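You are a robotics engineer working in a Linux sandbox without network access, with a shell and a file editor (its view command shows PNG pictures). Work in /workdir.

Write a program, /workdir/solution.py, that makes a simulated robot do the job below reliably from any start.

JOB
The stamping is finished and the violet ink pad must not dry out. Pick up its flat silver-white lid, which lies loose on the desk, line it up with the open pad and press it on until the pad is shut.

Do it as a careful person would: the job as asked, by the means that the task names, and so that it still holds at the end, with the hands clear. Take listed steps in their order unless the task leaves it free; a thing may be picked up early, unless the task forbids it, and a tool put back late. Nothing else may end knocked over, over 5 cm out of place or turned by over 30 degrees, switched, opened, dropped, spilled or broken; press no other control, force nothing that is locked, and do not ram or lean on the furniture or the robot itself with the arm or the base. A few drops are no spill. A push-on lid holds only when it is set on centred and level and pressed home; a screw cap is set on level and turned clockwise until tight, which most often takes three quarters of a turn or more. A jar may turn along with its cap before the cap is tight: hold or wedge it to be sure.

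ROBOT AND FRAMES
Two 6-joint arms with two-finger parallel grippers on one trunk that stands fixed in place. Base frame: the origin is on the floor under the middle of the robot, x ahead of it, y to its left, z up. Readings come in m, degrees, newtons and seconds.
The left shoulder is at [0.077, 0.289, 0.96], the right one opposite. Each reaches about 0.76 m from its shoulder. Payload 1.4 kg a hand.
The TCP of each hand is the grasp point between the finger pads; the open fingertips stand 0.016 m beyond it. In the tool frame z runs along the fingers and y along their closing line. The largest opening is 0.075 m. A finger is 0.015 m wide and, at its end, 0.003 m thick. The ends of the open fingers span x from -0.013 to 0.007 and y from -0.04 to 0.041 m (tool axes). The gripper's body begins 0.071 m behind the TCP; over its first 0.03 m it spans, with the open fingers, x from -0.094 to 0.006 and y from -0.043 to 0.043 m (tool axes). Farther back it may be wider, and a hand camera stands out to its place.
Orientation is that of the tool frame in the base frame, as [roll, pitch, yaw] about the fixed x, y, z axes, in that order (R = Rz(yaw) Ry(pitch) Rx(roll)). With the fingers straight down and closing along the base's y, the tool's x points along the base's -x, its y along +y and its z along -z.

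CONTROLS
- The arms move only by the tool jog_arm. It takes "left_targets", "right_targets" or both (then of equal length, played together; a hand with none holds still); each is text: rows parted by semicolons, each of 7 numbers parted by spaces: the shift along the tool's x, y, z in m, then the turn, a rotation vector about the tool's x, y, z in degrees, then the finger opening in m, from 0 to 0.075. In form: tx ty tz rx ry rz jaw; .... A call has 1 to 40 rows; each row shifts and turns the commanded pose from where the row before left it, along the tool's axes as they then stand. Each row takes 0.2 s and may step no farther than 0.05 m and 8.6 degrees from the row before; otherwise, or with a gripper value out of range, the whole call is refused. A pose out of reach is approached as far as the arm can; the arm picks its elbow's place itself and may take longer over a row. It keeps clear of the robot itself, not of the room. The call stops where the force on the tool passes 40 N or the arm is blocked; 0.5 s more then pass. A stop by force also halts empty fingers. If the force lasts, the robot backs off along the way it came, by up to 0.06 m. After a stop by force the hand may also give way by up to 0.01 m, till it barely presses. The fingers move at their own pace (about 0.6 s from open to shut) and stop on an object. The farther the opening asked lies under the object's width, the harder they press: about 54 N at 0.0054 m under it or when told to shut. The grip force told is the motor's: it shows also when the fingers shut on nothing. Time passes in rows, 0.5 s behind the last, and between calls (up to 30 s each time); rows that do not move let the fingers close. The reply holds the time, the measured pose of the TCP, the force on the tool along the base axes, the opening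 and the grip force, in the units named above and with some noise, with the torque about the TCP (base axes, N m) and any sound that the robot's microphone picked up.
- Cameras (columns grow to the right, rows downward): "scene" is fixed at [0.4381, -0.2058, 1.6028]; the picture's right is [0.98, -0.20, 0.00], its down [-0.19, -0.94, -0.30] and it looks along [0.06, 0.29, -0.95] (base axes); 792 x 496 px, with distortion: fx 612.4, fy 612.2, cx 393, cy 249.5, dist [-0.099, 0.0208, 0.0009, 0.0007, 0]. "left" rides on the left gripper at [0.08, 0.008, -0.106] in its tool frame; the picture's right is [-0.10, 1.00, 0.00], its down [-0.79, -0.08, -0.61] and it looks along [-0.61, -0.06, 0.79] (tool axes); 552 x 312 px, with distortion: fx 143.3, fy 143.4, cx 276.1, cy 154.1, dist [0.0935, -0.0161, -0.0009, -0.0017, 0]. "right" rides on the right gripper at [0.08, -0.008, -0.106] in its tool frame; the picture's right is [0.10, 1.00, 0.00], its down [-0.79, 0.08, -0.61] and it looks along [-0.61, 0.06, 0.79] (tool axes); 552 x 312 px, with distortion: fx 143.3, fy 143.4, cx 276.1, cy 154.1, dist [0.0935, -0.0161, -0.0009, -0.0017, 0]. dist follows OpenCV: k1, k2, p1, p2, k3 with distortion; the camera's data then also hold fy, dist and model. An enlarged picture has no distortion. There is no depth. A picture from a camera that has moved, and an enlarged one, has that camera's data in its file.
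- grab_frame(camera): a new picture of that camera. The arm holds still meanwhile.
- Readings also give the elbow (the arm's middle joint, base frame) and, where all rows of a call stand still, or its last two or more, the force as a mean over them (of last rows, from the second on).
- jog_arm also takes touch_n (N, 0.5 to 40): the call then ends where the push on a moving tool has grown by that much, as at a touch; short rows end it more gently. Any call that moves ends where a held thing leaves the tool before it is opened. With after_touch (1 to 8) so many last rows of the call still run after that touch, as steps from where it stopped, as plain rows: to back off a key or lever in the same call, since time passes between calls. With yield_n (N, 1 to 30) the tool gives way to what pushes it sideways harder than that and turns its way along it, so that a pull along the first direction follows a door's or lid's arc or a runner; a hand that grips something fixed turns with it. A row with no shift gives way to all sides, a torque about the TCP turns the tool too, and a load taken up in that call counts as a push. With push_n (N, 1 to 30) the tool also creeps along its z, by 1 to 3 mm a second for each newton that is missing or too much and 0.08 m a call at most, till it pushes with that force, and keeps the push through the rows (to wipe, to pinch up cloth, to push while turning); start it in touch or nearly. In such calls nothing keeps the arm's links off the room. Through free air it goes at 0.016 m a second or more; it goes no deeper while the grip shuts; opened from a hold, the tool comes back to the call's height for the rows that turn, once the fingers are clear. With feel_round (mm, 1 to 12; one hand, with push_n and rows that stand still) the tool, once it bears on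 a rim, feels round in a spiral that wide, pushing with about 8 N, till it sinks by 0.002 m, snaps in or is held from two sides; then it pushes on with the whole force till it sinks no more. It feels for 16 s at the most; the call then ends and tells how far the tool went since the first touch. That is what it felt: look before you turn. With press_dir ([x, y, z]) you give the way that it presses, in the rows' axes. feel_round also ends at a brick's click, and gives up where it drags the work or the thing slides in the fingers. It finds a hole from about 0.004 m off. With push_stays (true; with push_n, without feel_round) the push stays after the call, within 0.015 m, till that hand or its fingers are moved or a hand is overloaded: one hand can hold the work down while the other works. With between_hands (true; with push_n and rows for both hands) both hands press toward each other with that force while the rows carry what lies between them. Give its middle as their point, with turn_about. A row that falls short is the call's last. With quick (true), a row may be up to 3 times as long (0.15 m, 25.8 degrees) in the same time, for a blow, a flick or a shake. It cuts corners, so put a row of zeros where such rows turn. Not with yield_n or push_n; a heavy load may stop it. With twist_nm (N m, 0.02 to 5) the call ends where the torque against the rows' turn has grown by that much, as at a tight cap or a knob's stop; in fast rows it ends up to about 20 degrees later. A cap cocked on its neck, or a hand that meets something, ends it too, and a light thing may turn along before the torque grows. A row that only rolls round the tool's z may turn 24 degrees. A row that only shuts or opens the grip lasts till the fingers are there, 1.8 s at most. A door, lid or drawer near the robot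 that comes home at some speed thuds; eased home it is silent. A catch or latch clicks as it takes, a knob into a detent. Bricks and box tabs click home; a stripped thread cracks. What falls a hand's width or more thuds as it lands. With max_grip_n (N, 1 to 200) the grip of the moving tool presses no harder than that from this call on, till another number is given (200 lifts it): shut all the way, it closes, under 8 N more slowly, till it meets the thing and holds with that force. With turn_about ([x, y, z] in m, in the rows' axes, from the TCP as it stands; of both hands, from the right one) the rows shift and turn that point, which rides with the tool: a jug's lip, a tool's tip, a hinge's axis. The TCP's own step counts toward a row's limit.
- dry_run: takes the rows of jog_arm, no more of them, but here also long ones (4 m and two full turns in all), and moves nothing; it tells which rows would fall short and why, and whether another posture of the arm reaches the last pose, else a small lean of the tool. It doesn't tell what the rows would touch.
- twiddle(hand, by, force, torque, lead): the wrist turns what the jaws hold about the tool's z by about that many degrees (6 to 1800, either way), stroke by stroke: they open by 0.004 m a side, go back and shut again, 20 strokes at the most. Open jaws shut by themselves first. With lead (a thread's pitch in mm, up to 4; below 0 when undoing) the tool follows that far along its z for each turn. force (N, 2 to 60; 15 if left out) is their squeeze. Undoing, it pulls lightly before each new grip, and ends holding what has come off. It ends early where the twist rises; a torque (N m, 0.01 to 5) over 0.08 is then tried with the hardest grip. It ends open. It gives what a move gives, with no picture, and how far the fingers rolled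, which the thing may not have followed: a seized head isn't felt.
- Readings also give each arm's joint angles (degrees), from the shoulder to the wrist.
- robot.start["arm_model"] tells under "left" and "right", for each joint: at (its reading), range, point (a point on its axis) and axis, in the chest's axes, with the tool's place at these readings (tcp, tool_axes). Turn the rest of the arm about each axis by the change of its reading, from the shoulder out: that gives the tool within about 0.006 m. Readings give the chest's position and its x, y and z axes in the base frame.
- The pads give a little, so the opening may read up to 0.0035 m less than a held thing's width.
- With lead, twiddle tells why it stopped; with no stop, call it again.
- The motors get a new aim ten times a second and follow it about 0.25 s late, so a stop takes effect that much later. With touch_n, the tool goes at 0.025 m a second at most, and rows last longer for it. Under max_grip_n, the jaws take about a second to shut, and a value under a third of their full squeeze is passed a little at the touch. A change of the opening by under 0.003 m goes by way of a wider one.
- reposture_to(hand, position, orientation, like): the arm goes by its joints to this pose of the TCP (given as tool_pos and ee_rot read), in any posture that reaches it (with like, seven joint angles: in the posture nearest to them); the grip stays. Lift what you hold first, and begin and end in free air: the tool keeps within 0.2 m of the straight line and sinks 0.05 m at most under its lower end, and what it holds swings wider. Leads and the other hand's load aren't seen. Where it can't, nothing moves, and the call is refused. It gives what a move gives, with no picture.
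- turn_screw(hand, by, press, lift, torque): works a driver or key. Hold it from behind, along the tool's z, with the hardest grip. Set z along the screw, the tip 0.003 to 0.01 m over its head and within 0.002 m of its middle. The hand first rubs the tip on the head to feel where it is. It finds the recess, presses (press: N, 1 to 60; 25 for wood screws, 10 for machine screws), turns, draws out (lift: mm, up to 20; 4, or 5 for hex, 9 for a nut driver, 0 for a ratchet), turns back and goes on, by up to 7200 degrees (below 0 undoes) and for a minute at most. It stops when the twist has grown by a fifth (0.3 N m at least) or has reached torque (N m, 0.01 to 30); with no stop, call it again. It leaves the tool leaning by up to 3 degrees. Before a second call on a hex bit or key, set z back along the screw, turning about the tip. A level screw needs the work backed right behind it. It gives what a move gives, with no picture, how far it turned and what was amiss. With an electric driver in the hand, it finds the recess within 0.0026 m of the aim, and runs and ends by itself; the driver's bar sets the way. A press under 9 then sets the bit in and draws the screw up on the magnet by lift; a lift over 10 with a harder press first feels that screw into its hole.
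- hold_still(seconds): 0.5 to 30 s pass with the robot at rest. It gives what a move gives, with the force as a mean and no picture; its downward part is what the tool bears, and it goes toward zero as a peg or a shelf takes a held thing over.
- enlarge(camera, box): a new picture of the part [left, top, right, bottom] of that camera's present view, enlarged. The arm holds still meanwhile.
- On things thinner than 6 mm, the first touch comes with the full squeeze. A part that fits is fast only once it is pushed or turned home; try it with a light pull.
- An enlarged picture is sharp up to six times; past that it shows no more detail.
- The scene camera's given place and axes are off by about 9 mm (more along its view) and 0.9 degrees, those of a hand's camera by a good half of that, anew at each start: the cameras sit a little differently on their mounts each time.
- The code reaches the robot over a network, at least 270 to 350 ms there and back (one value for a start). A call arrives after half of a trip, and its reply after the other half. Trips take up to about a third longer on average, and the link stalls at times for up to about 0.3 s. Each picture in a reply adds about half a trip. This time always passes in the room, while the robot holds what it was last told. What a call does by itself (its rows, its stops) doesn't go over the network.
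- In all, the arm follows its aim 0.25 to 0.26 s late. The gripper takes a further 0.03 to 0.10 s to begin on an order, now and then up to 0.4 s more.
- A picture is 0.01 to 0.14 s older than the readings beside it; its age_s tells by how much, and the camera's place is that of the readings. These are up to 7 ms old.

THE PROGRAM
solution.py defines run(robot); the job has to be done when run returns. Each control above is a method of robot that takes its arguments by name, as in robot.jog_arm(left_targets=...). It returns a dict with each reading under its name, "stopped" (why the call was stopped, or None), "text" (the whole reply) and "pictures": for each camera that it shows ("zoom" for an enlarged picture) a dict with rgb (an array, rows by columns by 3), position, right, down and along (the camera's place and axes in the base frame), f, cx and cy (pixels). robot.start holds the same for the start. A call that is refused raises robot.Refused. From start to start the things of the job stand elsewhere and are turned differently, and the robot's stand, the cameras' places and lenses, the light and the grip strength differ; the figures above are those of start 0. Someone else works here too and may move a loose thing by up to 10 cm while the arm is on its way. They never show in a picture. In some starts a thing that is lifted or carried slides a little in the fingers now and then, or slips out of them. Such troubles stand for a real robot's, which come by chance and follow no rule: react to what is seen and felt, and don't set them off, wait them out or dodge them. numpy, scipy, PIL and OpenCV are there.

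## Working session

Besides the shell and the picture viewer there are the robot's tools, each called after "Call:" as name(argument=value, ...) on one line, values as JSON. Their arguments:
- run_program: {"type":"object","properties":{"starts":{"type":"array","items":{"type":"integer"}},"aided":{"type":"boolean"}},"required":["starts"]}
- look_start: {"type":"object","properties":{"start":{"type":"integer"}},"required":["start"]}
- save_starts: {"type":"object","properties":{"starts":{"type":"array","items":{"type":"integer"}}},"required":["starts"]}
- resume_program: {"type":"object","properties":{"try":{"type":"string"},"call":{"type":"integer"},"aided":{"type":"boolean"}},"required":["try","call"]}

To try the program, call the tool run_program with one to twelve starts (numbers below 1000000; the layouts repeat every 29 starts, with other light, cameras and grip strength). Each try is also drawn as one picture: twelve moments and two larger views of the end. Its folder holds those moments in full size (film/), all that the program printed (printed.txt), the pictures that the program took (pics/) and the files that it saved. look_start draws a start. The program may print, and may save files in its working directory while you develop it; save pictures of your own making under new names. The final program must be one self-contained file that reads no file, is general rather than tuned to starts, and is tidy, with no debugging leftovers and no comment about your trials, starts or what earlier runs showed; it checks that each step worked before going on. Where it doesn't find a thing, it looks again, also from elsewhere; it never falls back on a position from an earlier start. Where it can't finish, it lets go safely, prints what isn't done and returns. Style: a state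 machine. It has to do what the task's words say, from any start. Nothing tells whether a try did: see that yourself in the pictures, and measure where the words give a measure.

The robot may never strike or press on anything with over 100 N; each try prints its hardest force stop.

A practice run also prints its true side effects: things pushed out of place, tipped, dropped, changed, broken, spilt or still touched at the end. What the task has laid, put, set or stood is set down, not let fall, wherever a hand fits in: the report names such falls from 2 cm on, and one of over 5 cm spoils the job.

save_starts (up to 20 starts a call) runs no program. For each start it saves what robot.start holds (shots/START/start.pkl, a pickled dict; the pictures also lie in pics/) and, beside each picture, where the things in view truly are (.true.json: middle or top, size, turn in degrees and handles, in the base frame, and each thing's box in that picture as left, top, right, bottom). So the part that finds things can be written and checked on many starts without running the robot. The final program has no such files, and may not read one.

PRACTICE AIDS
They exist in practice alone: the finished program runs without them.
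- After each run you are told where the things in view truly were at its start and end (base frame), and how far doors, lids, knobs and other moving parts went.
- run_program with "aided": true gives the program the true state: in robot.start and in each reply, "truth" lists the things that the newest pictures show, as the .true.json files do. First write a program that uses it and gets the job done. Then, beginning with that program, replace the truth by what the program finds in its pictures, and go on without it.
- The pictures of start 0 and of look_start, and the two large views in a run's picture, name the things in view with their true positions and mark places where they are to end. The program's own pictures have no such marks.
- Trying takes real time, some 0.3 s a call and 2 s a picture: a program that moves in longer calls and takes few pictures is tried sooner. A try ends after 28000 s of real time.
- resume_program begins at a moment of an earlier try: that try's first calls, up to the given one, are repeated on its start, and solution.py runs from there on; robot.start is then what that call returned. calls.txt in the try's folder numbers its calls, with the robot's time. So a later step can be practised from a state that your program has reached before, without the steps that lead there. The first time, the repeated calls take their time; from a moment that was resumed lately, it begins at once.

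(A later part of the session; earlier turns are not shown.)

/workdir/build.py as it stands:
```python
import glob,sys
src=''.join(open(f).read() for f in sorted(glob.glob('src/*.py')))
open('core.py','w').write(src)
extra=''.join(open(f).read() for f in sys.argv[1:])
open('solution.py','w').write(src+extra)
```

```bash
cd /workdir && wc -l src/*.py devlib.py build.py && cat src/a_geometry.py src/b_shapes.py src/c_vision.py
```

```text
   74 src/a_geometry.py
   90 src/b_shapes.py
  210 src/c_vision.py
   58 src/d_kinematics.py
  125 src/e_arm.py
   59 src/f_plan.py
  272 src/g_job.py
   78 devlib.py
    5 build.py
  971 total
"""Shut the violet ink pad: pick up its lid, line it up by camera, set it on and press it home.

The scene camera finds both parts roughly. All fine work is steered by the working hand's own
camera, which measures fingers, lid and pad against each other, so that the errors of the arm's
readings drop out. Lengths are in m and angles in radians unless a name says otherwise.
"""
from collections import Counter, namedtuple
from itertools import product

import cv2
import numpy as np
from scipy.spatial.transform import Rotation

MM = 1e-3
DEG = np.pi / 180


# ---------------------------------------------------------------- poses (4 x 4 matrices)

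def pose(rotation=np.eye(3), position=(0, 0, 0)):
    matrix = np.eye(4)
    matrix[:3, :3], matrix[:3, 3] = rotation, position
    return matrix


def turn(vector):
    return Rotation.from_rotvec(vector).as_matrix()


def shift(x=0.0, y=0.0, z=0.0):
    return pose(position=(x, y, z))


def level(position, heading):
    return pose(turn([0, 0, heading]), position)


def inverse(matrix):
    return pose(matrix[:3, :3].T, -matrix[:3, :3].T @ matrix[:3, 3])


def apply(matrix, points):
    return np.asarray(points) @ matrix[:3, :3].T + matrix[:3, 3]


def step(vector):
    """The pose of a shift and a rotation vector, given as six numbers."""
    return pose(turn(vector[3:]), vector[:3])


def offset(first, second):
    """The six numbers that lead from one pose to another, in the axes of the first."""
    between = inverse(first) @ second
    return np.r_[between[:3, 3], Rotation.from_matrix(between[:3, :3]).as_rotvec()]


def heading_of(matrix):
    return np.arctan2(matrix[1, 0], matrix[0, 0])


def unit(vectors):
    return vectors / np.linalg.norm(vectors, axis=-1, keepdims=True)


def wrap(angle):
    return (angle + np.pi) % (2 * np.pi) - np.pi


HALF_TURN = level((0, 0, 0), np.pi)


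def facing(matrix, direction):
    """A part's pose or the same turned by half, whichever has its x along the direction."""
    return matrix if matrix[:3, 0] @ direction >= 0 else matrix @ HALF_TURN


# ---------------------------------------------------------------- shapes
# A part's frame has x along its length and z up, and lies on its underside: for the lid under
# the middle of its plate, for the pad under the middle of its tray, which is off the base's.

Box = namedtuple("Box", "middle half radius")
CORNERS = np.array([(x, y, z) for x in (-1, 1) for y in (-1, 1) for z in (-1, 1)])


def box(length, width, bottom, top, radius=0.0, x=0.0, y=0.0):
    """A box with rounded edges, given in mm."""
    return Box(np.array([x, y, (bottom + top) / 2]) * MM,
               np.array([length, width, top - bottom]) / 2 * MM, radius * MM)


class Part:
    """A rigid thing made of boxes, and the colour by which its top is known."""

    def __init__(self, name, boxes, colour):
        self.name, self.boxes, self.colour = name, boxes, colour

    def hulls(self):
        return [b.middle + CORNERS * b.half for b in self.boxes]

    def corners(self, place):
        return apply(place, np.concatenate(self.hulls()))

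    def edges(self, eye):
        """Points on the edges that show from the eye, the edges' directions and weights."""
        found = [self._edge(b, axis, np.roll([0, first, second], axis), eye)
                 for b in self.boxes for axis in range(3) for first in (-1, 1) for second in (-1, 1)]
        return [np.concatenate(column) for column in zip(*found)]

    def _edge(self, own, axis, side, eye):
        along = np.eye(3)[axis]
        reach = own.half[axis] - own.radius - 0.8 * MM
        count = int(np.clip(reach / MM, 0, 24)) if axis < 2 else int(max(reach, 0) / (0.6 * MM))
        points = own.middle + side * (own.half - own.radius) + np.outer(np.linspace(-reach, reach, count), along)
        faces = ((eye - points) * side > 0).sum(axis=1)
        grazing = np.cross(along, eye - points)
        grazing *= np.sign(grazing @ side)[:, None]
        points = points + own.radius * unit(np.where((faces == 2)[:, None], side, grazing))
        shown = faces == 1 if axis == 2 else faces > 0
        for other in self.boxes:
            if other is not own:
                half = other.half - 0.3 * other.radius + 0.02 * MM
                hits = (other.middle + np.array([-half, half]) - points[:, None]) / (eye - points)[:, None]
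                enter, leave = hits.min(axis=1).max(axis=1), hits.max(axis=1).min(axis=1)
                shown &= (enter > leave) | (leave < 0)
        weights = np.where((faces == 2) & (own.radius > 0), 0.4, 1.0)
        return points[shown], np.tile(along, (shown.sum(), 1)), weights[shown]


def paleness(rgb):
    return np.log(rgb[..., 1:].min(axis=-1) + 12) - 0.7 * np.log(rgb[..., 0] + 12)


def violetness(rgb):
    return np.log((rgb[..., 2] + 12) / (rgb[..., 1] + 12))


TOP = 12 * MM
LID = Part("lid", [box(95.1, 60.0, 11.8, 12.0), box(94.4, 59.4, 4.5, 11.8),
                   box(2.0, 54.0, 0.2, 11.6, x=48.5, y=1.0), box(2.0, 54.0, 0.2, 11.6, x=-48.5, y=1.0)], paleness)
PAD = Part("pad", [box(95.0, 64.0, 0.0, 7.6, 2.1, y=2.0), box(84.8, 53.4, 6.6, 10.6, 0.8, y=-0.45),
                   box(82.3, 50.0, 9.6, 12.3, 0.6, y=-0.45)], violetness)


class Fingers:
    """Both fingers at an opening, in the tool frame, by the outline that the hand camera sees."""

    OUTLINE = np.array([(-28.7, 0, -15), (-4.4, 0, 16), (7, 0, 16), (7, 2.6, 16), (7, 7.45, -10), (7, 13.9, -25)]) * MM

    def __init__(self, opening):
        self.outlines = [(self.OUTLINE + [0, opening / 2, 0]) * [1, side, 1] for side in (-1, 1)]

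    def hulls(self):
        return [hull for a, b, c, d, e, f in self.outlines
                for hull in (np.array([a, b, c, d, e]), np.array([a, e, e + 3.5 * (f - e), b + 2.5 * (a - b)]))]

    def edges(self, eye):
        points, directions = [], []
        for outline in self.outlines:
            for first, second in zip(outline[:4], outline[1:5]):
                count = int(np.clip(np.linalg.norm(second - first) / (0.6 * MM), 5, 20))
                points.append(first + np.outer(np.linspace(0.12, 0.88, count), second - first))
                directions.append(np.tile(unit(second - first), (count, 1)))
        points = np.concatenate(points)
        return points, np.concatenate(directions), np.ones(len(points))


# ---------------------------------------------------------------- vision

Fit = namedtuple("Fit", "pose support count way", defaults=[None])


def spread(sideways, height, tilt, yaw):
    """The covariance of a part's pose, in its own axes."""
    return np.diag(np.square([sideways, sideways, height, tilt, tilt, yaw]))


class Picture:
    """A picture with its camera's pose in the base frame. It finds parts by their colour and edges."""

    def __init__(self, data, correction=np.eye(4)):
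        axes = Rotation.from_matrix(np.c_[data["right"], data["down"], data["along"]]).as_matrix()
        self.pose = pose(axes, data["position"]) @ correction
        self.focal = np.array([data["f"], data.get("fy", data["f"])])
        self.centre = np.array([data["cx"], data["cy"]])
        self.distortion = data.get("dist")
        self.rgb = cv2.GaussianBlur(np.asarray(data["rgb"], np.float32), (0, 0), 0.8)
        self.free = np.ones(self.rgb.shape[:2], np.float32)

    def project(self, points):
        local = apply(inverse(self.pose), points)
        flat = np.clip(local[..., :2] / np.maximum(local[..., 2:], MM), -2, 2)
        if self.distortion is not None:
            k1, k2, p1, p2 = self.distortion[:4]
            radius = np.square(flat).sum(axis=-1, keepdims=True)
            flat = (flat * (1 + k1 * radius + k2 * radius ** 2 + 2 * (flat @ [p2, p1])[..., None])
                    + radius * np.array([p2, p1]))
        return self.centre + self.focal * flat

    @staticmethod
    def sample(image, pixels):
        grid = pixels.astype(np.float32).reshape(len(pixels), -1, 2)
        values = cv2.remap(image, grid, None, cv2.INTER_LINEAR, borderMode=cv2.BORDER_CONSTANT)
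        return values.reshape(pixels.shape[:-1] + image.shape[2:])

    def cover(self, shape, place, margin):
        """Leave what the shape hides, and a margin in pixels, out of all later searches."""
        for hull in shape.hulls():
            outline = cv2.convexHull(np.round(self.project(apply(place, hull))).astype(np.int32))
            cv2.fillConvexPoly(self.free, outline, 0.0)
            cv2.polylines(self.free, [outline], True, 0.0, 2 * margin + 1)

    def candidates(self, part, plane, reach, count=3):
        """Poses on a plane, within reach of its origin, where a patch of the part's size and colour lies."""
        cell = 2 * MM
        ticks = np.arange(-reach, reach, cell)
        pixels = self.project(apply(plane, np.stack(np.meshgrid(ticks, ticks, [TOP], indexing="ij"), -1)[:, :, 0]))
        seen = self.sample(self.free, pixels)
        colour = part.colour(self.sample(self.rgb, pixels)) * seen
        x, y = np.meshgrid(*2 * [np.arange(-34, 35) * cell], indexing="ij")
        headings = np.arange(-90, 90, 6) * DEG
        scores = []
        for heading in headings:
            u, v = x * np.cos(heading) + y * np.sin(heading), y * np.cos(heading) - x * np.sin(heading)
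            lengthwise, crosswise = abs(u) < 43 * MM, abs(v) < 26 * MM
            zones = [lengthwise & crosswise]
            zones += [crosswise & (abs(s * u - 54 * MM) < 5 * MM) for s in (-1, 1)]
            zones += [lengthwise & (abs(s * v - 37 * MM) < 5 * MM) for s in (-1, 1)]
            kernels = [(zone / zone.sum()).astype(np.float32) for zone in zones]
            shares = np.array([cv2.filter2D(seen, -1, k, borderType=cv2.BORDER_CONSTANT) for k in kernels])
            means = np.array([cv2.filter2D(colour, -1, k, borderType=cv2.BORDER_CONSTANT) for k in kernels])
            means /= np.maximum(shares, 0.01)
            contrast = np.where(shares[1:] > 0.2, means[0] - means[1:], 0.1)
            scores.append((shares[0] > 0.4) * (np.tanh(contrast / 0.6).mean(axis=0) + 0.5 * contrast.min(axis=0)))
        best, which = np.max(scores, axis=0), np.argmax(scores, axis=0)
        found = []
        while len(found) < count and best.max() > 0.25:
            i, j = np.unravel_index(best.argmax(), best.shape)
            found.append(plane @ level((ticks[i], ticks[j], 0), headings[which[i, j]]))
            best[np.hypot(*np.meshgrid(ticks - ticks[i], ticks - ticks[j], indexing="ij")) < 0.04] = 0
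        return found

    def clutter(self, plane, reach):
        """Places on the desk where something else than bare wood shows, by its sharp edges."""
        ticks = np.arange(-reach, reach, 2 * MM)
        places = apply(plane, np.stack(np.meshgrid(ticks, ticks, [0.02], indexing="ij"), -1)[:, :, 0])
        pixels = self.project(places)
        shade = np.log(self.sample(self.rgb, pixels) + 12)
        sharp = cv2.morphologyEx(shade, cv2.MORPH_GRADIENT, np.ones((3, 3))).max(axis=2) > 0.26
        dark = np.uint8(shade[..., 0] < np.percentile(shade[..., 0], 70) - 0.9)
        off_desk = cv2.dilate(cv2.erode(dark, np.ones((9, 9))), np.ones((19, 19))) > 0
        return places[sharp & ~off_desk & (self.sample(self.free, pixels) > 0.99)][::4]

    def fit(self, shape, guess, covariance, turns=(np.eye(4),)):
        """The pose near the guess, in one of its turns, at which the shape's edges match the picture's best."""
        responses, fits = self._responses(), []
        for turned in turns:
            axes = np.kron(np.eye(2), turned[:3, :3])
            near = guess @ turned, axes.T @ covariance @ axes
            fits += [self._refine(shape, start, *near) for start in self._search(shape, *near, responses)]
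        return max(fits, key=lambda fit: fit[0])[1]

    def locate(self, part, guess, covariance, way=None):
        """Fit a part whose own x points this way, or either way. Gives the fit faced as the guess is."""
        turns = [turned for turned in (np.eye(4), HALF_TURN) if way is None or (guess @ turned)[:3, 0] @ way >= 0]
        fit = self.fit(part, guess, covariance, turns)
        return fit._replace(pose=facing(fit.pose, guess[:3, 0]), way=fit.pose[:3, 0])

    def _edges(self, shape, place):
        """The shape's edge points: own coordinates, pixels, normals, weights, and motion along the normals."""
        points, directions, weights = shape.edges(apply(inverse(place), self.pose[:3, 3]))
        pixels = self.project(apply(place, points))
        tangents = unit(self.project(apply(place, points + 0.1 * MM * directions)) - pixels)
        normals = tangents[:, ::-1] * [-1, 1]
        moved = np.array([self.project(apply(place @ step(1e-5 * axis), points)) for axis in np.eye(6)])
        return points, pixels, normals, weights, ((moved - pixels) * normals).sum(axis=-1).T / 1e-5

    def _responses(self):
        """How surely an edge lies at each pixel, for eight directions of its normal."""
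        smooth = cv2.GaussianBlur(self.rgb, (0, 0), 1.0)
        across, down = (cv2.Sobel(smooth, -1, dx, 1 - dx) / 8 for dx in (1, 0))
        brightness = cv2.blur(smooth.mean(axis=2), (7, 7)) + 25
        slopes = [np.linalg.norm(across * np.cos(a) + down * np.sin(a), axis=2) / brightness
                  for a in np.arange(8) * np.pi / 8]
        steepest = np.max(slopes, axis=0) + 1e-6
        return [((s / steepest) ** 6 * s ** 2 / (s ** 2 + 0.04 ** 2) * self.free).astype(np.float32) for s in slopes]

    def _search(self, shape, guess, covariance, responses, count=4):
        """A few good starting poses, from a random search that narrows down step by step."""
        points, _, normals, weights, motion = (column[::2] for column in self._edges(shape, guess))
        sectors = np.round(np.arctan2(normals[:, 1], normals[:, 0]) / (np.pi / 8)).astype(int) % 8
        prior, stiffness = np.linalg.inv(covariance), motion.T @ motion / len(motion)
        random = np.random.default_rng(0)
        tries = random.multivariate_normal(np.zeros(6), covariance, 5000)
        tries[0] = 0
        for blur in (8, 4, 2):
            moved = points @ turn(tries[:, 3:]).transpose(0, 2, 1) + tries[:, None, :3]
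            pixels = self.project(apply(guess, moved))
            scores = -0.002 * np.einsum("ni,ij,nj->n", tries, prior, tries)
            for sector in np.unique(sectors):
                wide = cv2.dilate(responses[sector], np.ones((blur + 1, blur + 1), np.uint8))
                wide = cv2.GaussianBlur(wide, (0, 0), blur / 2) + 0.3 * (1 - self.free)
                chosen = sectors == sector
                scores += self.sample(wide, pixels[:, chosen]) @ weights[chosen] / weights.sum()
            leaders = tries[np.argsort(-scores)[:100]]
            jitter = np.linalg.inv(stiffness / (0.35 * blur) ** 2 + 2 * prior)
            tries = np.r_[leaders, np.repeat(leaders, 30, axis=0) + random.multivariate_normal(np.zeros(6), jitter, 3000)]
        starts = []
        for leader in leaders:
            if len(starts) < count and all((leader - s) @ stiffness @ (leader - s) > 4 for s in starts):
                starts.append(leader)
        return [guess @ step(s) for s in starts]

    def _nearest_edges(self, pixels, normals, reach):
        """For each point the distance along its normal to the likeliest edge, its sureness, and whether it shows."""
        distances = np.arange(-2 * reach - 1, 2 * reach + 1.01, 0.25)
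        grid = (pixels[:, None, None] + distances[:, None, None] * normals[:, None, None]
                + np.arange(-4, 5)[:, None] * (normals[:, ::-1] * [1, -1])[:, None, None])
        shown = self.sample(self.free, grid).min(axis=(1, 2)) > 0.99
        profiles = self.sample(self.rgb, grid).mean(axis=2)
        slopes = np.linalg.norm(profiles[:, 6:] - profiles[:, :-6], axis=2) / 1.5
        slopes /= profiles.mean(axis=(1, 2))[:, None] + 25
        sure = slopes ** 2 / (slopes ** 2 + 0.04 ** 2)
        peaks = (slopes[:, 1:-1] >= slopes[:, :-2]) & (slopes[:, 1:-1] > slopes[:, 2:])
        sure, distances = sure[:, 1:-1] * peaks, distances[4:-4]
        best = (sure * np.exp(-0.5 * (distances / reach) ** 2)).argmax(axis=1)
        return distances[best], sure[np.arange(len(best)), best] * shown, shown

    def _refine(self, shape, place, guess, covariance):
        """Pull the shape's edges onto the picture's. Gives a score and the fit."""
        prior = np.linalg.inv(covariance)
        for reach in (3.0, 2.0, 1.5, 1.0):
            _, pixels, normals, weights, motion = self._edges(shape, place)
            distances, sure, shown = self._nearest_edges(pixels, normals, reach)
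            strayed, change = offset(guess, place), np.zeros(6)
            for _ in range(6):
                misses = distances - motion @ change
                trust = 0.3 * weights * sure / (1 + (misses / (0.6 * reach)) ** 2) ** 2
                change = np.linalg.solve((motion.T * trust) @ motion + prior,
                                         (motion.T * trust) @ distances - prior @ strayed)
            place = place @ step(change)
        matched = weights @ (sure * np.exp(-0.5 * (misses / 0.9) ** 2))
        total = weights @ shown
        strayed = offset(guess, place)
        return (matched - 0.3 * total - 0.3 * strayed @ prior @ strayed,
                Fit(place, matched / max(total, 1.0), total))


class Camera:
    """One of the robot's cameras. Its lens is an earlier picture, which tells where things will show."""

    def __init__(self, robot, name):
        self.robot, self.name = robot, name
        self.lens, self.correction = Picture(robot.start["pictures"][name]), np.eye(4)

    def look(self, points=None, border=12):
        """A new picture, enlarged round the points if some are given."""
        if points is None:
            return Picture(self.robot.grab_frame(camera=self.name)["pictures"][self.name], self.correction)
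        pixels, size = self.lens.project(points), np.array(self.lens.free.shape[::-1])
        low = np.clip(pixels.min(axis=0) - border, 0, size - 40)
        high = np.clip(pixels.max(axis=0) + border, low + 40, size)
        reply = self.robot.enlarge(camera=self.name, box=[int(value) for value in (*low, *high)])
        return Picture(reply["pictures"]["zoom"], self.correction)


def search(look, part, plane, reach, way=None):
    """The fit of a part that lies near the plane, within reach of its origin, or None. look takes the pictures."""
    for guess in look().candidates(part, plane, reach):
        picture = look(part.corners(guess))
        depth = np.r_[unit(apply(inverse(guess), picture.pose[:3, 3])) * 15 * MM, 0, 0, 0]
        fit = picture.locate(part, guess, spread(4 * MM, 2 * MM, 3 * DEG, 4 * DEG) + np.outer(depth, depth), way)
        if fit.support > 0.55 and fit.count > 50:
            return fit
    return None
```

```bash
cd /workdir && cat src/d_kinematics.py src/e_arm.py src/f_plan.py
```

```text
# ---------------------------------------------------------------- kinematics

JOINTS = [0, 1, 3, 4, 5, 6]


def rotation_about(point, axis, angle):
    rotation = turn(axis * angle)
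    return pose(rotation, point - rotation @ point)


class Linkage:
    """One arm's joints: a turntable, three parallel hinges, and a wrist whose last two axes cross."""

    def __init__(self, start, side):
        model = start["arm_model"][side]
        chest = pose(np.transpose(start["chest axes"]), start["chest position"])
        self.limits = np.radians(model["range"])[JOINTS]
        self.zero = np.radians(model["at"])[JOINTS]
        self.points = apply(chest, np.array(model["point"])[JOINTS])
        self.axes = unit(np.array(model["axis"])[JOINTS] @ chest[:3, :3].T)
        tool = chest @ pose(np.transpose(model["tool_axes"]), model["tcp"])
        self.tool = pose(Rotation.from_matrix(tool[:3, :3]).as_matrix(), tool[:3, 3])
        square = np.radians([0, 0, 90, 0, 90, 0])
        self.points, self.axes, self.tool = self.chain(square)
        self.zero = square
        self.wrist = self.points[5] + self.axes[5] * ((self.points[4] - self.points[5]) @ self.axes[5])

    def chain(self, angles):
        """The joints' points and axes and the tool's pose at these angles."""
        moved, points, axes = np.eye(4), [], []
        for point, axis, change in zip(self.points, self.axes, angles - self.zero):
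            points.append(apply(moved, point))
            axes.append(moved[:3, :3] @ axis)
            moved = moved @ rotation_about(point, axis, change)
        return np.array(points), np.array(axes), moved @ self.tool

    def pose_at(self, angles):
        return self.chain(angles)[2]

    def angles_for(self, tool):
        """The elbow-up joint angles for a tool pose, and their least room to a limit (below 0: out of reach)."""
        moved = tool @ inverse(self.tool)
        wrist = apply(moved, self.wrist) - self.points[0]
        bearing = np.arctan2(wrist[1], wrist[0])
        pitch, yaw, roll = Rotation.from_matrix(turn([0, 0, -bearing]) @ moved[:3, :3]).as_euler("YZX")
        shoulder, elbow, hinge, cross = (complex(p[2], p[0]) for p in np.r_[self.points[1:4], [self.wrist]] - self.points[0])
        upper, fore = elbow - shoulder, hinge - elbow
        span = complex(wrist[2], np.hypot(wrist[0], wrist[1])) - (cross - hinge) * np.exp(1j * pitch) - shoulder
        cosine = (abs(span) ** 2 - abs(upper) ** 2 - abs(fore) ** 2) / (2 * abs(upper) * abs(fore))
        bend = np.arccos(np.clip(cosine, -1, 1))
        second = bend - np.angle(fore / upper)
        first = np.angle(span / (upper + fore * np.exp(1j * second)))
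        signs = np.sign(self.axes[range(6), [2, 1, 1, 1, 2, 0]])
        angles = self.zero + signs * np.array([bearing, first, second, wrap(pitch - first - second), yaw, roll])
        straightness = bend if cosine < 1 else 1 - cosine
        return angles, min((angles - self.limits[:, 0]).min(), (self.limits[:, 1] - angles).min(), straightness - 12 * DEG)


# ---------------------------------------------------------------- arm

WIDE = 0.075
DOWN = np.array([0, 0, -1.0])
TIP = shift(7 * MM, 0, 16 * MM)
ROW_UNITS = np.array([MM, MM, MM, DEG, DEG, DEG])
SLACK = np.array([1.2, 0, 0, 0, 1.5, 1.2]) * DEG     # more than that of the joints which a descent leaves at rest
STIFFNESS = np.array([80, 80, 80, 10, 10, 10])    # of the joints, in N m per radian


def leaning(tilt, along=0.0, height=0.0):
    """The tool's pose with its fingers leaning toward x and their lowest corner at this place."""
    return pose(turn([0, np.pi - tilt, 0]), (along, 0, height)) @ inverse(TIP)


class Upset(Exception):
    """A move was stopped, or the lid is no longer where the hand had it."""


class Arm:
    """An arm with its hand and camera. It keeps track of the aim, which the soft joints trail."""

    def __init__(self, robot, side):
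        self.robot, self.side = robot, side
        self.linkage, self.camera = Linkage(robot.start, side), Camera(robot, side)
        self.snapped = self.calibrated = False
        self._read(robot.start)
        self.aim, self.opening = self.tool, WIDE
        self.trail, self.sense = np.zeros(6), -np.ones(6)
        self.mount = inverse(self.tool) @ self.camera.lens.pose

    def _read(self, reply):
        rotation = Rotation.from_euler("xyz", reply[self.side + "_ee_rot"], degrees=True)
        self.tool = pose(rotation.as_matrix(), reply[self.side + "_tool_pos"])
        self.gap, self.squeeze = reply[self.side + "_finger_gap"], reply[self.side + "_grip_force"]
        self.force = np.array(reply[self.side + "_force"])
        self.snapped |= "snap" in str(reply.get("heard"))

    def angles(self, tool):
        return self.linkage.angles_for(tool)[0]

    def room(self, tool):
        return self.linkage.angles_for(tool)[1]

    def follow(self, aims, **options):
        """Lead the aim through these poses, a row each. What a row loses by rounding goes into the next."""
        for first in range(0, len(aims), 40):
            aim, rows = self.aim, []
            for target in aims[first:first + 40]:
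                row = np.round(offset(aim, target) / ROW_UNITS, 1)
                aim = aim @ step(row * ROW_UNITS)
                rows.append(" ".join(f"{value:.4f}" for value in (*row[:3] * MM, *row[3:], self.opening)))
            reply = self.robot.jog_arm(**{self.side + "_targets": ";".join(rows)}, **options)
            self._read(reply)
            self.aim = self.tool if reply["stopped"] else aim
            if reply["stopped"]:
                raise Upset(reply["stopped"])

    def move(self, *targets, pace=0.025):
        """Go through the targets on straight lines, by at most pace a row."""
        aims = [self.aim]
        for target in targets:
            start, way = aims[-1], offset(aims[-1], target)
            count = int(max(np.linalg.norm(way[:3]) / pace, np.linalg.norm(way[3:]) / (6 * DEG))) + 1
            aims += [start @ step(way * (i + 1) / count) for i in range(count)]
        self.follow(aims[1:])

    def swing(self, target):
        """Go to the target by turning all joints evenly."""
        start, end = self.angles(self.aim), self.angles(target)
        for count in range(1, 200):
            aims = [self.linkage.pose_at(angles) for angles in np.linspace(start, end, count + 1)]
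            ways = np.array([offset(a, b) for a, b in zip(aims, aims[1:])])
            if np.linalg.norm(ways[:, :3], axis=1).max() < 0.03 and np.linalg.norm(ways[:, 3:], axis=1).max() < 6 * DEG:
                break
        self.move(*aims[1:], pace=0.04)

    def settle(self, target, slope=DOWN):
        """Come down a slope on the target with the slack of all joints taken up, and learn how far they trail."""
        angles, above = self.angles(target), self.angles(shift(*slope * -0.024) @ target)
        reverse = (SLACK * self.sense * (angles - above) < -SLACK * 0.15 * DEG)
        self.sense, self.trail = np.where(reverse, -self.sense, self.sense), np.where(reverse, -self.trail, self.trail)
        aside, halfway = above - self.sense * SLACK, (above + angles) / 2
        way = [above, aside, *np.linspace(aside, halfway, 4), *np.linspace(halfway, angles, 5)[1:]]
        self.move(*(self.linkage.pose_at(stage + self.trail) for stage in way))
        self.trail = np.clip(self.trail + 0.6 * (angles - self.angles(self.tool)), -2 * DEG, 2 * DEG)

    def press(self, direction, force):
        """Push with the fingertips, or what they hold, and ease off again.

        Each joint's aim leads by its share of the force, so that the push has no sideways part.
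        """
        angles = self.angles(self.tool)
        points, axes, _ = self.linkage.chain(angles)
        lead = np.cross(axes, (self.tool @ TIP)[:3, 3] - points) @ direction / STIFFNESS
        ramp = np.linspace(2, force, 9)
        forces = [*ramp, force, force, force, *ramp[::-1], 0]
        self.move(*(self.linkage.pose_at(angles + lead * newtons) for newtons in forces))

    def set_fingers(self, opening, **options):
        self.opening = opening
        self.follow([self.aim] * 3, **options)

    def look(self, points=None, border=12):
        """A picture from the hand's camera, without the fingers, enlarged round the points if some are given."""
        picture = self._picture(points, border)
        picture.cover(Fingers(self.gap), self.tool, 5)
        return picture

    def _picture(self, points, border):
        mount = self.mount @ self.camera.correction
        self.camera.lens.pose = self.tool @ mount
        picture = self.camera.look(points, border)
        self.tool = picture.pose @ inverse(mount)
        return picture

    def calibrate(self):
        """Find from the open fingers' outline where the camera truly sits."""
        fingers = Fingers(self.gap)
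        picture = self._picture(apply(self.tool, np.concatenate(fingers.outlines)), 20)
        fit = picture.fit(fingers, self.tool, spread(5 * MM, 5 * MM, 0.5 * DEG, 0.5 * DEG))
        if fit.support > 0.6:
            self.camera.correction, self.calibrated = inverse(fit.pose @ self.mount) @ picture.pose, True


# ---------------------------------------------------------------- planning

Plan = namedtuple("Plan", "arm grip lid pad")
GRIP_HEIGHT = 7 * MM
END = 47.5 * MM     # from the middle of the lid to the inside of its end walls
SHUT = 4.5 * MM     # how far the shut lid's frame lies above the pad's


def inclined(x, y, z, pitch=0.0):
    """The lid's pose in the pad's frame, shifted by this much at its near wall and with its far end raised."""
    return shift(x - END, y, z) @ pose(turn([0, -pitch, 0])) @ shift(END)


def distance(first, second):
    return np.linalg.norm((first - second)[:2, 3])


def crowding(clutter, place, length, width):
    """From 0 to 1, how surely something else stands on the desk under a rectangle round this place."""
    inside = (abs(apply(inverse(place), clutter)[:, :2]) < [length / 2, width / 2]).all(axis=1)
    return min(inside.sum() / 8, 1)


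def room_over(arm, place, grip):
    """The least room that the arm's joints have in working on a part with this grip."""
    return min(arm.room(place @ grip), arm.room(shift(z=0.05) @ place @ grip))


def worth(arm, place, grip, clutter):
    """How well a grip suits a place, by the joints' room and by keeping a low camera off the clutter."""
    room, camera = room_over(arm, place, grip), (grip @ arm.mount)[:3, 3]
    risk = crowding(clutter, place @ pose(position=camera), 0.1, 0.1) * max(0.1 - camera[2], 0)
    return min(room, 28 * DEG) - 12 * risk if room > 8 * DEG else -np.inf


def choose_plan(arms, lid, pad, clutter):
    """The best arm and grip, and the lid's and the pad's pose as that hand faces them; None if out of reach.

    Leaning fingers reach farther and let the camera see under the lid, but they bring the camera down.
    """
    best, best_score = None, -np.inf
    for arm, tilt, along in product(arms, np.arange(15, 45, 3) * DEG, (-5 * MM, -18 * MM, -30 * MM)):
        grip = leaning(tilt, along, GRIP_HEIGHT)
        for start, end in product((lid, lid @ HALF_TURN), (pad, pad @ HALF_TURN)):
            score = (min(worth(arm, place, grip, clutter) for place in (start, end)) + 5 * along
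                     - 0.4 * abs(tilt - 30 * DEG) - 0.02 * abs(wrap(heading_of(end) - heading_of(start))))
            if score > best_score:
                best, best_score = Plan(arm, grip, start, end), score
    return best


def choose_view(arm, pad, grip, clutter):
    """Where to hold the lid, in the pad's frame, so that the camera sees the pad beside it."""
    def cost(view):
        return (crowding(clutter, pad @ view, 0.14, 0.12) + 8 * max(15 * DEG - arm.room(pad @ view @ grip), 0)
                - 4 * view[0, 3] - 8 * abs(view[1, 3]) + 0.5 * distance(pad @ view @ grip, arm.tool))
    return min((shift(x, y, 0.032) for x in (0, -0.02, -0.04) for y in (-0.06, -0.04, 0.04, 0.06)), key=cost)
```

```bash
cd /workdir && cat src/g_job.py devlib.py build.py
```

```text
# ---------------------------------------------------------------- the job

DESK = level((0.52, 0.0, 0.76), 0)      # where to search; the cameras measure the true height
PARKS = {"left": level((0.19, 0.26, 0.98), -10 * DEG), "right": level((0.19, -0.28, 0.98), 5 * DEG)}
LOOKOUTS = {"left": level((0.47, 0.08, 0.87), -20 * DEG), "right": level((0.47, -0.08, 0.89), 20 * DEG)}
# The lid comes down a slope, a little short and with its near end a little low. So its near wall
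# passes the pad's end, and its far wall slides on the pad's ledge until it drops over the other end.
SLOPE = np.array([0.5, 0, -1])
PITCH = 1.1 * DEG
LANDING = np.array([-1.8, 0, 5.8]) * MM     # where the near wall is when the far one meets the ledge
MOST_VISITS = 12


class Job:
    """The state machine. Each state is a method that gives the next one.

    lid and pad are the parts' poses as last seen, with x pointing the way the hand faces them.
    """

    def __init__(self, robot):
        self.robot = robot
        self.arms = [Arm(robot, side) for side in PARKS]
        self.overhead = Camera(robot, "scene")
        self.lid = self.pad = self.home = self.grip = self.view = None
        self.pad_way = None             # where the pad's own x points: its tray is off its middle
        self.held = None                # the lid's pose in the tool frame, while the hand holds it
        self.clutter = np.zeros((0, 3))
        self.shut = False

    def run(self):
        state, visits = self.survey, Counter()
        while state:
            visits[state.__name__] += 1
            if visits[state.__name__] > MOST_VISITS:
                state = self.withdraw
            try:
                state = state()
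            except (Upset, self.robot.Refused):
                state = self.recover if state != self.withdraw else None
        print("The pad is shut." if self.shut else "Not done: the lid could not be pressed home on the pad.")

    # states

    def survey(self):
        """Find both parts from overhead, else with the hands' cameras."""
        self.park()
        lid, pad = (search(self.overhead.look, part, DESK, 0.28) for part in (LID, PAD))
        picture = self.overhead.look()
        for arm in self.arms:
            if lid is None or pad is None:
                self.arm = arm
                arm.swing(LOOKOUTS[arm.side] @ leaning(15 * DEG))
                arm.calibrate()
                lid, pad = lid or search(arm.look, LID, DESK, 0.28), pad or search(arm.look, PAD, DESK, 0.28)
                self.park()
        if pad:
            self.pad, self.pad_way = pad.pose, pad.way
        if lid is None or self.pad is None:
            return self.survey
        self.lid, self.pad = (level((*place[:2, 3], DESK[2, 3]), heading_of(place)) for place in (lid.pose, self.pad))
        if self.home is None:
            picture.cover(LID, self.lid, 9)
            picture.cover(PAD, self.pad, 9)
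            self.home, self.clutter = self.lid, picture.clutter(DESK, 0.28)
        return self.plan

    def plan(self):
        """Choose the arm and the grip, and bring that hand over the lid."""
        plan = choose_plan(self.arms, self.lid, self.pad, self.clutter)
        if plan is None:
            return self.withdraw
        self.arm, self.grip, self.lid, self.pad = plan
        self.arm.swing(shift(z=0.11) @ self.lid @ self.grip)
        return self.approach

    def approach(self):
        """Find the lid with the hand's camera."""
        arm = self.arm
        arm.move(shift(z=0.065) @ self.lid @ self.grip)
        arm.calibrate()
        lid = search(arm.look, LID, self.lid, 0.1)
        if lid is None or not arm.calibrated or distance(lid.pose, self.lid) > 0.045:
            return self.recover
        self.pad = shift(z=lid.pose[2, 3] - self.lid[2, 3]) @ self.pad
        self.lid = facing(lid.pose, self.lid[:3, 0])
        return self.grasp

    def grasp(self):
        """Come down step by step with a finger on each long side of the lid, grip it and lift it a little."""
        arm = self.arm
        for height in (0.05, 0.025, 0, 0, 0, 0):
            arm.settle(self.lid @ shift(z=height) @ self.grip)
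            self.watch_lid()
            miss = (inverse(self.lid) @ arm.tool @ TIP - self.grip @ TIP)[:3, 3]
            if height == 0 and (abs(miss) < np.array([4, 4, 1.2]) * MM).all():
                break
        arm.set_fingers(0.0, max_grip_n=40)
        self.held = inverse(arm.tool) @ self.lid
        self.watch_lid()
        arm.move(shift(z=0.035) @ arm.aim, pace=0.012)
        self.watch_lid()
        return self.carry

    def carry(self):
        """Hold the lid beside the pad and find the pad with the hand's camera."""
        arm, grip = self.arm, inverse(self.held)
        self.view = choose_view(arm, self.pad, grip, self.clutter)
        self.fly(self.pad @ self.view)
        self.watch_lid()
        pad = search(self.look_past_lid, PAD, self.pad, 0.18, self.pad_way)
        if pad is None:
            return self.put_back
        moved = distance(pad.pose, self.pad) > 0.03
        self.pad = facing(pad.pose, self.pad[:3, 0])
        if room_over(arm, self.pad, grip) < 0:
            return self.put_back
        return self.carry if moved else self.align

    def align(self):
        """Hover over the pad until the lid is in line with it."""
        hover = inclined(*LANDING - SLOPE * 9 * MM, PITCH)
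        self.hover(shift(0, np.sign(self.view[1, 3]) * 0.03, 0.012) @ hover, 3 * MM, DEG)
        for _ in range(10):
            miss = self.hover(hover, 1.2 * MM, 0.4 * DEG)
            if (abs(miss) < np.array([2.0, 0.7, 3.0, 0.7, 0.6, 0.7]) * ROW_UNITS).all():
                break
        return self.seat

    def seat(self):
        """Slide the lid into its place, level it and press."""
        arm = self.arm
        arm.snapped = False
        x, y, z = self.near_wall()
        self.lead(*(inclined(*place, PITCH) for place in ((x, 0, z), LANDING, LANDING + SLOPE * 6 * MM)))
        self.watch_lid()
        self.lead(inclined(0, 0, 0, PITCH), inclined(1 * MM, 0, -1 * MM))
        self.watch_lid()
        if not TRIAL(self):
            arm.press(-self.pad[:3, 2], 12)
        if arm.snapped:
            return self.release
        arm.move(shift(z=0.03) @ arm.aim, pace=0.006)
        self.watch_lid()
        return self.carry

    def release(self):
        self.let_go()
        return self.press

    def press(self):
        """Press the middle of the lid home with the shut fingertips."""
        arm = self.arm
        self.watch_lid()
        arm.set_fingers(0.0)
        finger = pose(self.grip[:3, :3], (0, 0, TOP + 5 * MM)) @ inverse(TIP)
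        for _ in range(2):
            arm.settle(self.lid @ finger)
            self.watch_lid()
        arm.move(self.lid @ shift(z=-0.005) @ inverse(self.lid) @ arm.aim, pace=0.002)
        arm.press(-self.lid[:3, 2], 14)
        arm.move(shift(z=0.05) @ arm.aim, pace=0.006)
        arm.set_fingers(WIDE)
        self.watch_lid()
        self.shut = True
        return self.withdraw

    def put_back(self):
        """Lay the lid on the desk again, clear of the pad, to begin afresh."""
        self.lay_down()
        return self.survey

    def recover(self):
        """After something unforeseen: go on if the hand still holds the lid, else begin afresh."""
        arm = self.arm
        if not self.holding():
            self.held, arm.opening = None, WIDE
        arm.move(shift(z=0.025) @ arm.aim, pace=0.008)
        return self.put_back if self.holding() else self.survey

    def withdraw(self):
        if self.holding():
            self.lay_down()
        self.park()

    # steps that the states share

    def holding(self):
        return self.held is not None and 0.054 < self.arm.gap < 0.064

    def park(self):
        for arm in self.arms:
            arm.opening = WIDE
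            rise = DESK[2, 3] + 0.13 - arm.aim[2, 3]
            if rise > 0:
                arm.move(shift(z=rise) @ arm.aim)
            arm.swing(PARKS[arm.side] @ leaning(0))

    def fly(self, place):
        """Carry the lid to a place: low, so that it could not fall far, unless something stands in the way."""
        arm, end = self.arm, place @ inverse(self.held)
        way = [arm.aim @ step(offset(arm.aim, end) * share) for share in np.linspace(0, 1, 9)]
        if any(crowding(self.clutter, tool @ self.held, 0.11, 0.08) == 1 for tool in way[1:-1]):
            arm.move(*(shift(z=0.028) @ tool for tool in (way[0], end)), end, pace=0.015)
        else:
            arm.move(end, pace=0.015)

    def hover(self, place, shift_doubt, turn_doubt):
        """Hold the lid at a place in the pad's frame. Gives how far it is seen to be off."""
        self.arm.settle(self.pad @ place @ inverse(self.held), self.pad[:3, :3] @ SLOPE)
        self.watch_both(shift_doubt, turn_doubt)
        return offset(self.pad @ place, self.lid)

    def near_wall(self):
        """How far the lid's near wall is from the foot of the pad's near end."""
        return (inverse(self.pad @ shift(-END)) @ self.lid @ shift(-END))[:3, 3]

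    def lead(self, start, *stages):
        """Move the aim as the lid would go from one pose in the pad's frame through others."""
        self.arm.move(*(self.pad @ stage @ inverse(self.pad @ start) @ self.arm.aim for stage in stages), pace=0.002)

    def lay_down(self):
        away = unit((self.home - self.pad)[:3, 3] * [1, 1, 0]) * max(0.125 - distance(self.home, self.pad), 0)
        place = facing(shift(*away) @ self.home, self.lid[:3, 0])
        place[2, 3] = self.pad[2, 3]
        self.fly(shift(z=0.03) @ place)
        self.arm.move(shift(z=-0.008) @ place @ inverse(self.held), pace=0.004)
        self.let_go()

    def let_go(self):
        """Open the fingers without leaning on anything, and rise."""
        arm = self.arm
        self.lid, self.held = arm.tool @ self.held, None
        arm.set_fingers(0.072)
        arm.move(shift(z=0.045) @ arm.aim, pace=0.008)

    def look_past_lid(self, points=None):
        picture = self.arm.look(points)
        picture.cover(LID, self.arm.tool @ self.held, 4)
        return picture

    def watch_lid(self, others=()):
        """Measure the lid anew, held or lying. Gives the picture."""
        arm = self.arm
        if self.held is not None:
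            if not self.holding():
                raise Upset("the lid is not in the hand")
            self.lid = arm.tool @ self.held
        picture = arm.look([*LID.corners(self.lid), *others])
        for doubt in (1, 3):
            fit = picture.locate(LID, self.lid, spread(3 * MM, 3 * MM, 2 * DEG, DEG) * doubt ** 2)
            if fit.support > 0.55:
                self.lid = fit.pose
                self.held = None if self.held is None else inverse(arm.tool) @ self.lid
                return picture
        raise Upset("the lid is not where it was")

    def watch_both(self, shift_doubt, turn_doubt):
        """Measure the held lid and what shows of the pad under it."""
        picture = self.watch_lid(PAD.corners(self.pad))
        picture.cover(LID, self.lid, 2)
        doubt = spread(shift_doubt, 0.6 * shift_doubt, turn_doubt, 1.5 * turn_doubt)
        fit = picture.locate(PAD, self.pad, doubt, self.pad_way)
        if fit.support < 0.4 and fit.count > 20:
            raise Upset("the pad is not where it was")
        self.pad = fit.pose


def run(robot):
    Job(robot).run()


# ======== dev ========
import pickle,time,sys
np.set_printoptions(precision=1,suppress=True,linewidth=200)
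def six(T): return np.r_[T[:3,3]*1e3,Rotation.from_matrix(T[:3,:3]).as_euler('xyz',degrees=True)].round(1)
def sixd(v): return np.r_[v[:3]*1e3,np.degrees(v[3:])].round(1)
def fm(v): return '['+' '.join('%.1f'%x for x in v)+']'
def draw(pic,items,s=1.5,txt='',flip=True):
    im=(255*np.clip(pic.rgb[:,:,::-1]/max(150,np.percentile(pic.rgb,99)),0,1)**0.5).astype(np.uint8)
    im[cv2.morphologyEx(pic.free,cv2.MORPH_GRADIENT,np.ones((2,2)))>0]=(0,160,0)
    im=cv2.resize(im,None,fx=s,fy=s,interpolation=cv2.INTER_CUBIC)
    for sh,T,*col in items:
        for u in pic._edges(sh,T)[1]:
            if abs(u).max()<3000: cv2.circle(im,tuple(np.round((u*s+(s-1)/2)*16).astype(int).tolist()),18,col[0] if col else (0,0,255),-1,cv2.LINE_AA,4)
    if flip: im=im[::-1,::-1].copy()
    cv2.putText(im,txt,(5,50),0,0.8,(0,255,255),2)
    return im
class D: n=0;job=None;state='';truth=None;log=[];out=open('log.txt','w',buffering=1);time=0;states=[];pic=None;items=[]
def say(*a): print(*a,file=D.out)
def tr():
    return ' '.join('%s(%d %d %d y%d t%d)'%(t['name'][:3],*np.round(np.array(t['centre'])*1e3),t['yaw']+90,t['tilt']) for t in (D.truth or []) if 'violet' in t['name'])
_fit=Picture.fit
def _lfit(self,shape,guess,*a,**k):
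    f=_fit(self,shape,guess,*a,**k)
    if D.pic is not self: D.n+=1;D.pic=self;D.items=[]
    D.items.append((shape,f.pose,(0,255,255) if shape is PAD else (0,0,255)))
    cv2.imwrite('d%03d.jpg'%D.n,draw(self,D.items,txt='%d %s'%(D.n,D.state)),[1,80])
    j=D.job;name=getattr(shape,'name','fingers');x=''
    F=facing(f.pose,guess[:3,0])
    if shape is LID and j.grip is not None: x='tip '+fm(six(inverse(F)@j.arm.tool@TIP)[[0,1,2,4]])
    if shape is PAD and j.held is not None:
        e=offset(F@shift(-END),j.lid@shift(-END));x='WALL '+fm(sixd(e))+' F'+fm(j.arm.force)
    say('  ',D.n,name,fm(six(f.pose)),'s%.2f n%d'%(f.support,f.count),x,tr() if shape is PAD or j.held is None else '')
    return f
Picture.fit=_lfit
class Spy:
    def __init__(s,r): s.r=r;s.start=r.start;s.Refused=r.Refused
    def __getattr__(s,k):
        def call(**kw):
            try: o=getattr(s.r,k)(**kw)
            except s.r.Refused as e: say('   REFUSED',k,e);print('REFUSED',e);raise
            if o.get('truth'): D.truth=o['truth']
            D.time=o.get('time',D.time)
            if o.get('heard'): say('   HEARD',k,o['heard']);D.states.append('<%s>'%o['heard'])
            if o.get('stopped'): say('   STOPPED',o['stopped']);D.states.append('<stop:%s>'%o['stopped'][:60])
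            return o
        return call
def _wrap(name):
    f=getattr(Job,name)
    def g(self):
        D.state=name;say(name.upper(),'t=%.0f'%D.time);D.states.append(name)
        try: r=f(self)
        except Upset as e: say('   UPSET',e);D.states.append('<%s>'%str(e)[:30]);raise
        if name=='plan' and self.grip is not None:
            t='%s tilt %.0f along %.0f head %.0f'%(self.arm.side,six(self.grip@TIP)[4],six(self.grip@TIP)[0],heading_of(self.pad)/DEG);say('   PLAN',t);D.states.append('(%s)'%t)
        return r
    g.__name__=name;setattr(Job,name,g)
for _n in 'survey plan fetch approach grasp carry align seat release press inspect put_back recover withdraw'.split():
    if hasattr(Job,_n): _wrap(_n)
def rel():
    T={t['name']:t for t in D.truth or []}
    try: p=T['violet ink pad'];q=T['lid of the violet ink pad']
    except KeyError: return np.full(4,np.nan),np.full(2,np.nan)
    h=np.radians(p['yaw']+90);P=facing(level(p['centre'],h)@shift(y=-0.0023),D.job.pad[:3,0])
    return np.r_[apply(inverse(P),q['centre'])*1e3,q['tilt']],np.array(p['centre'][:2])*1e3
_lead=Job.lead;D.row=[];D.trials=0
def _llead(self,*a):
    if not D.row: r,D.p0=rel();D.row.append('hover '+fm(sixd(offset(self.pad@shift(-END),self.lid@shift(-END))))+' true'+fm(r[:3]))
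    _lead(self,*a);r,p=rel();D.row.append(fm(r)+' est'+fm(sixd(offset(self.pad,self.arm.tool@self.held))[[0,1,2,4]])+' F%.0f pad%.0f'%(self.arm.force[2],np.linalg.norm(p-D.p0)))
Job.lead=_llead
def TRIAL(self):
    say('TRIAL',' | '.join(D.row));D.row=[];D.trials+=1
    return D.trials<7
def run(robot):
    D.job=Job(Spy(robot))
    try: D.job.run()
    finally: print(' '.join(D.states).replace('carry align seat','CAS').replace('approach grasp','AG').replace('survey plan','SP'),'t=%.0f'%D.time)
import glob,sys
src=''.join(open(f).read() for f in sorted(glob.glob('src/*.py')))
open('core.py','w').write(src)
extra=''.join(open(f).read() for f in sys.argv[1:])
open('solution.py','w').write(src+extra)
```

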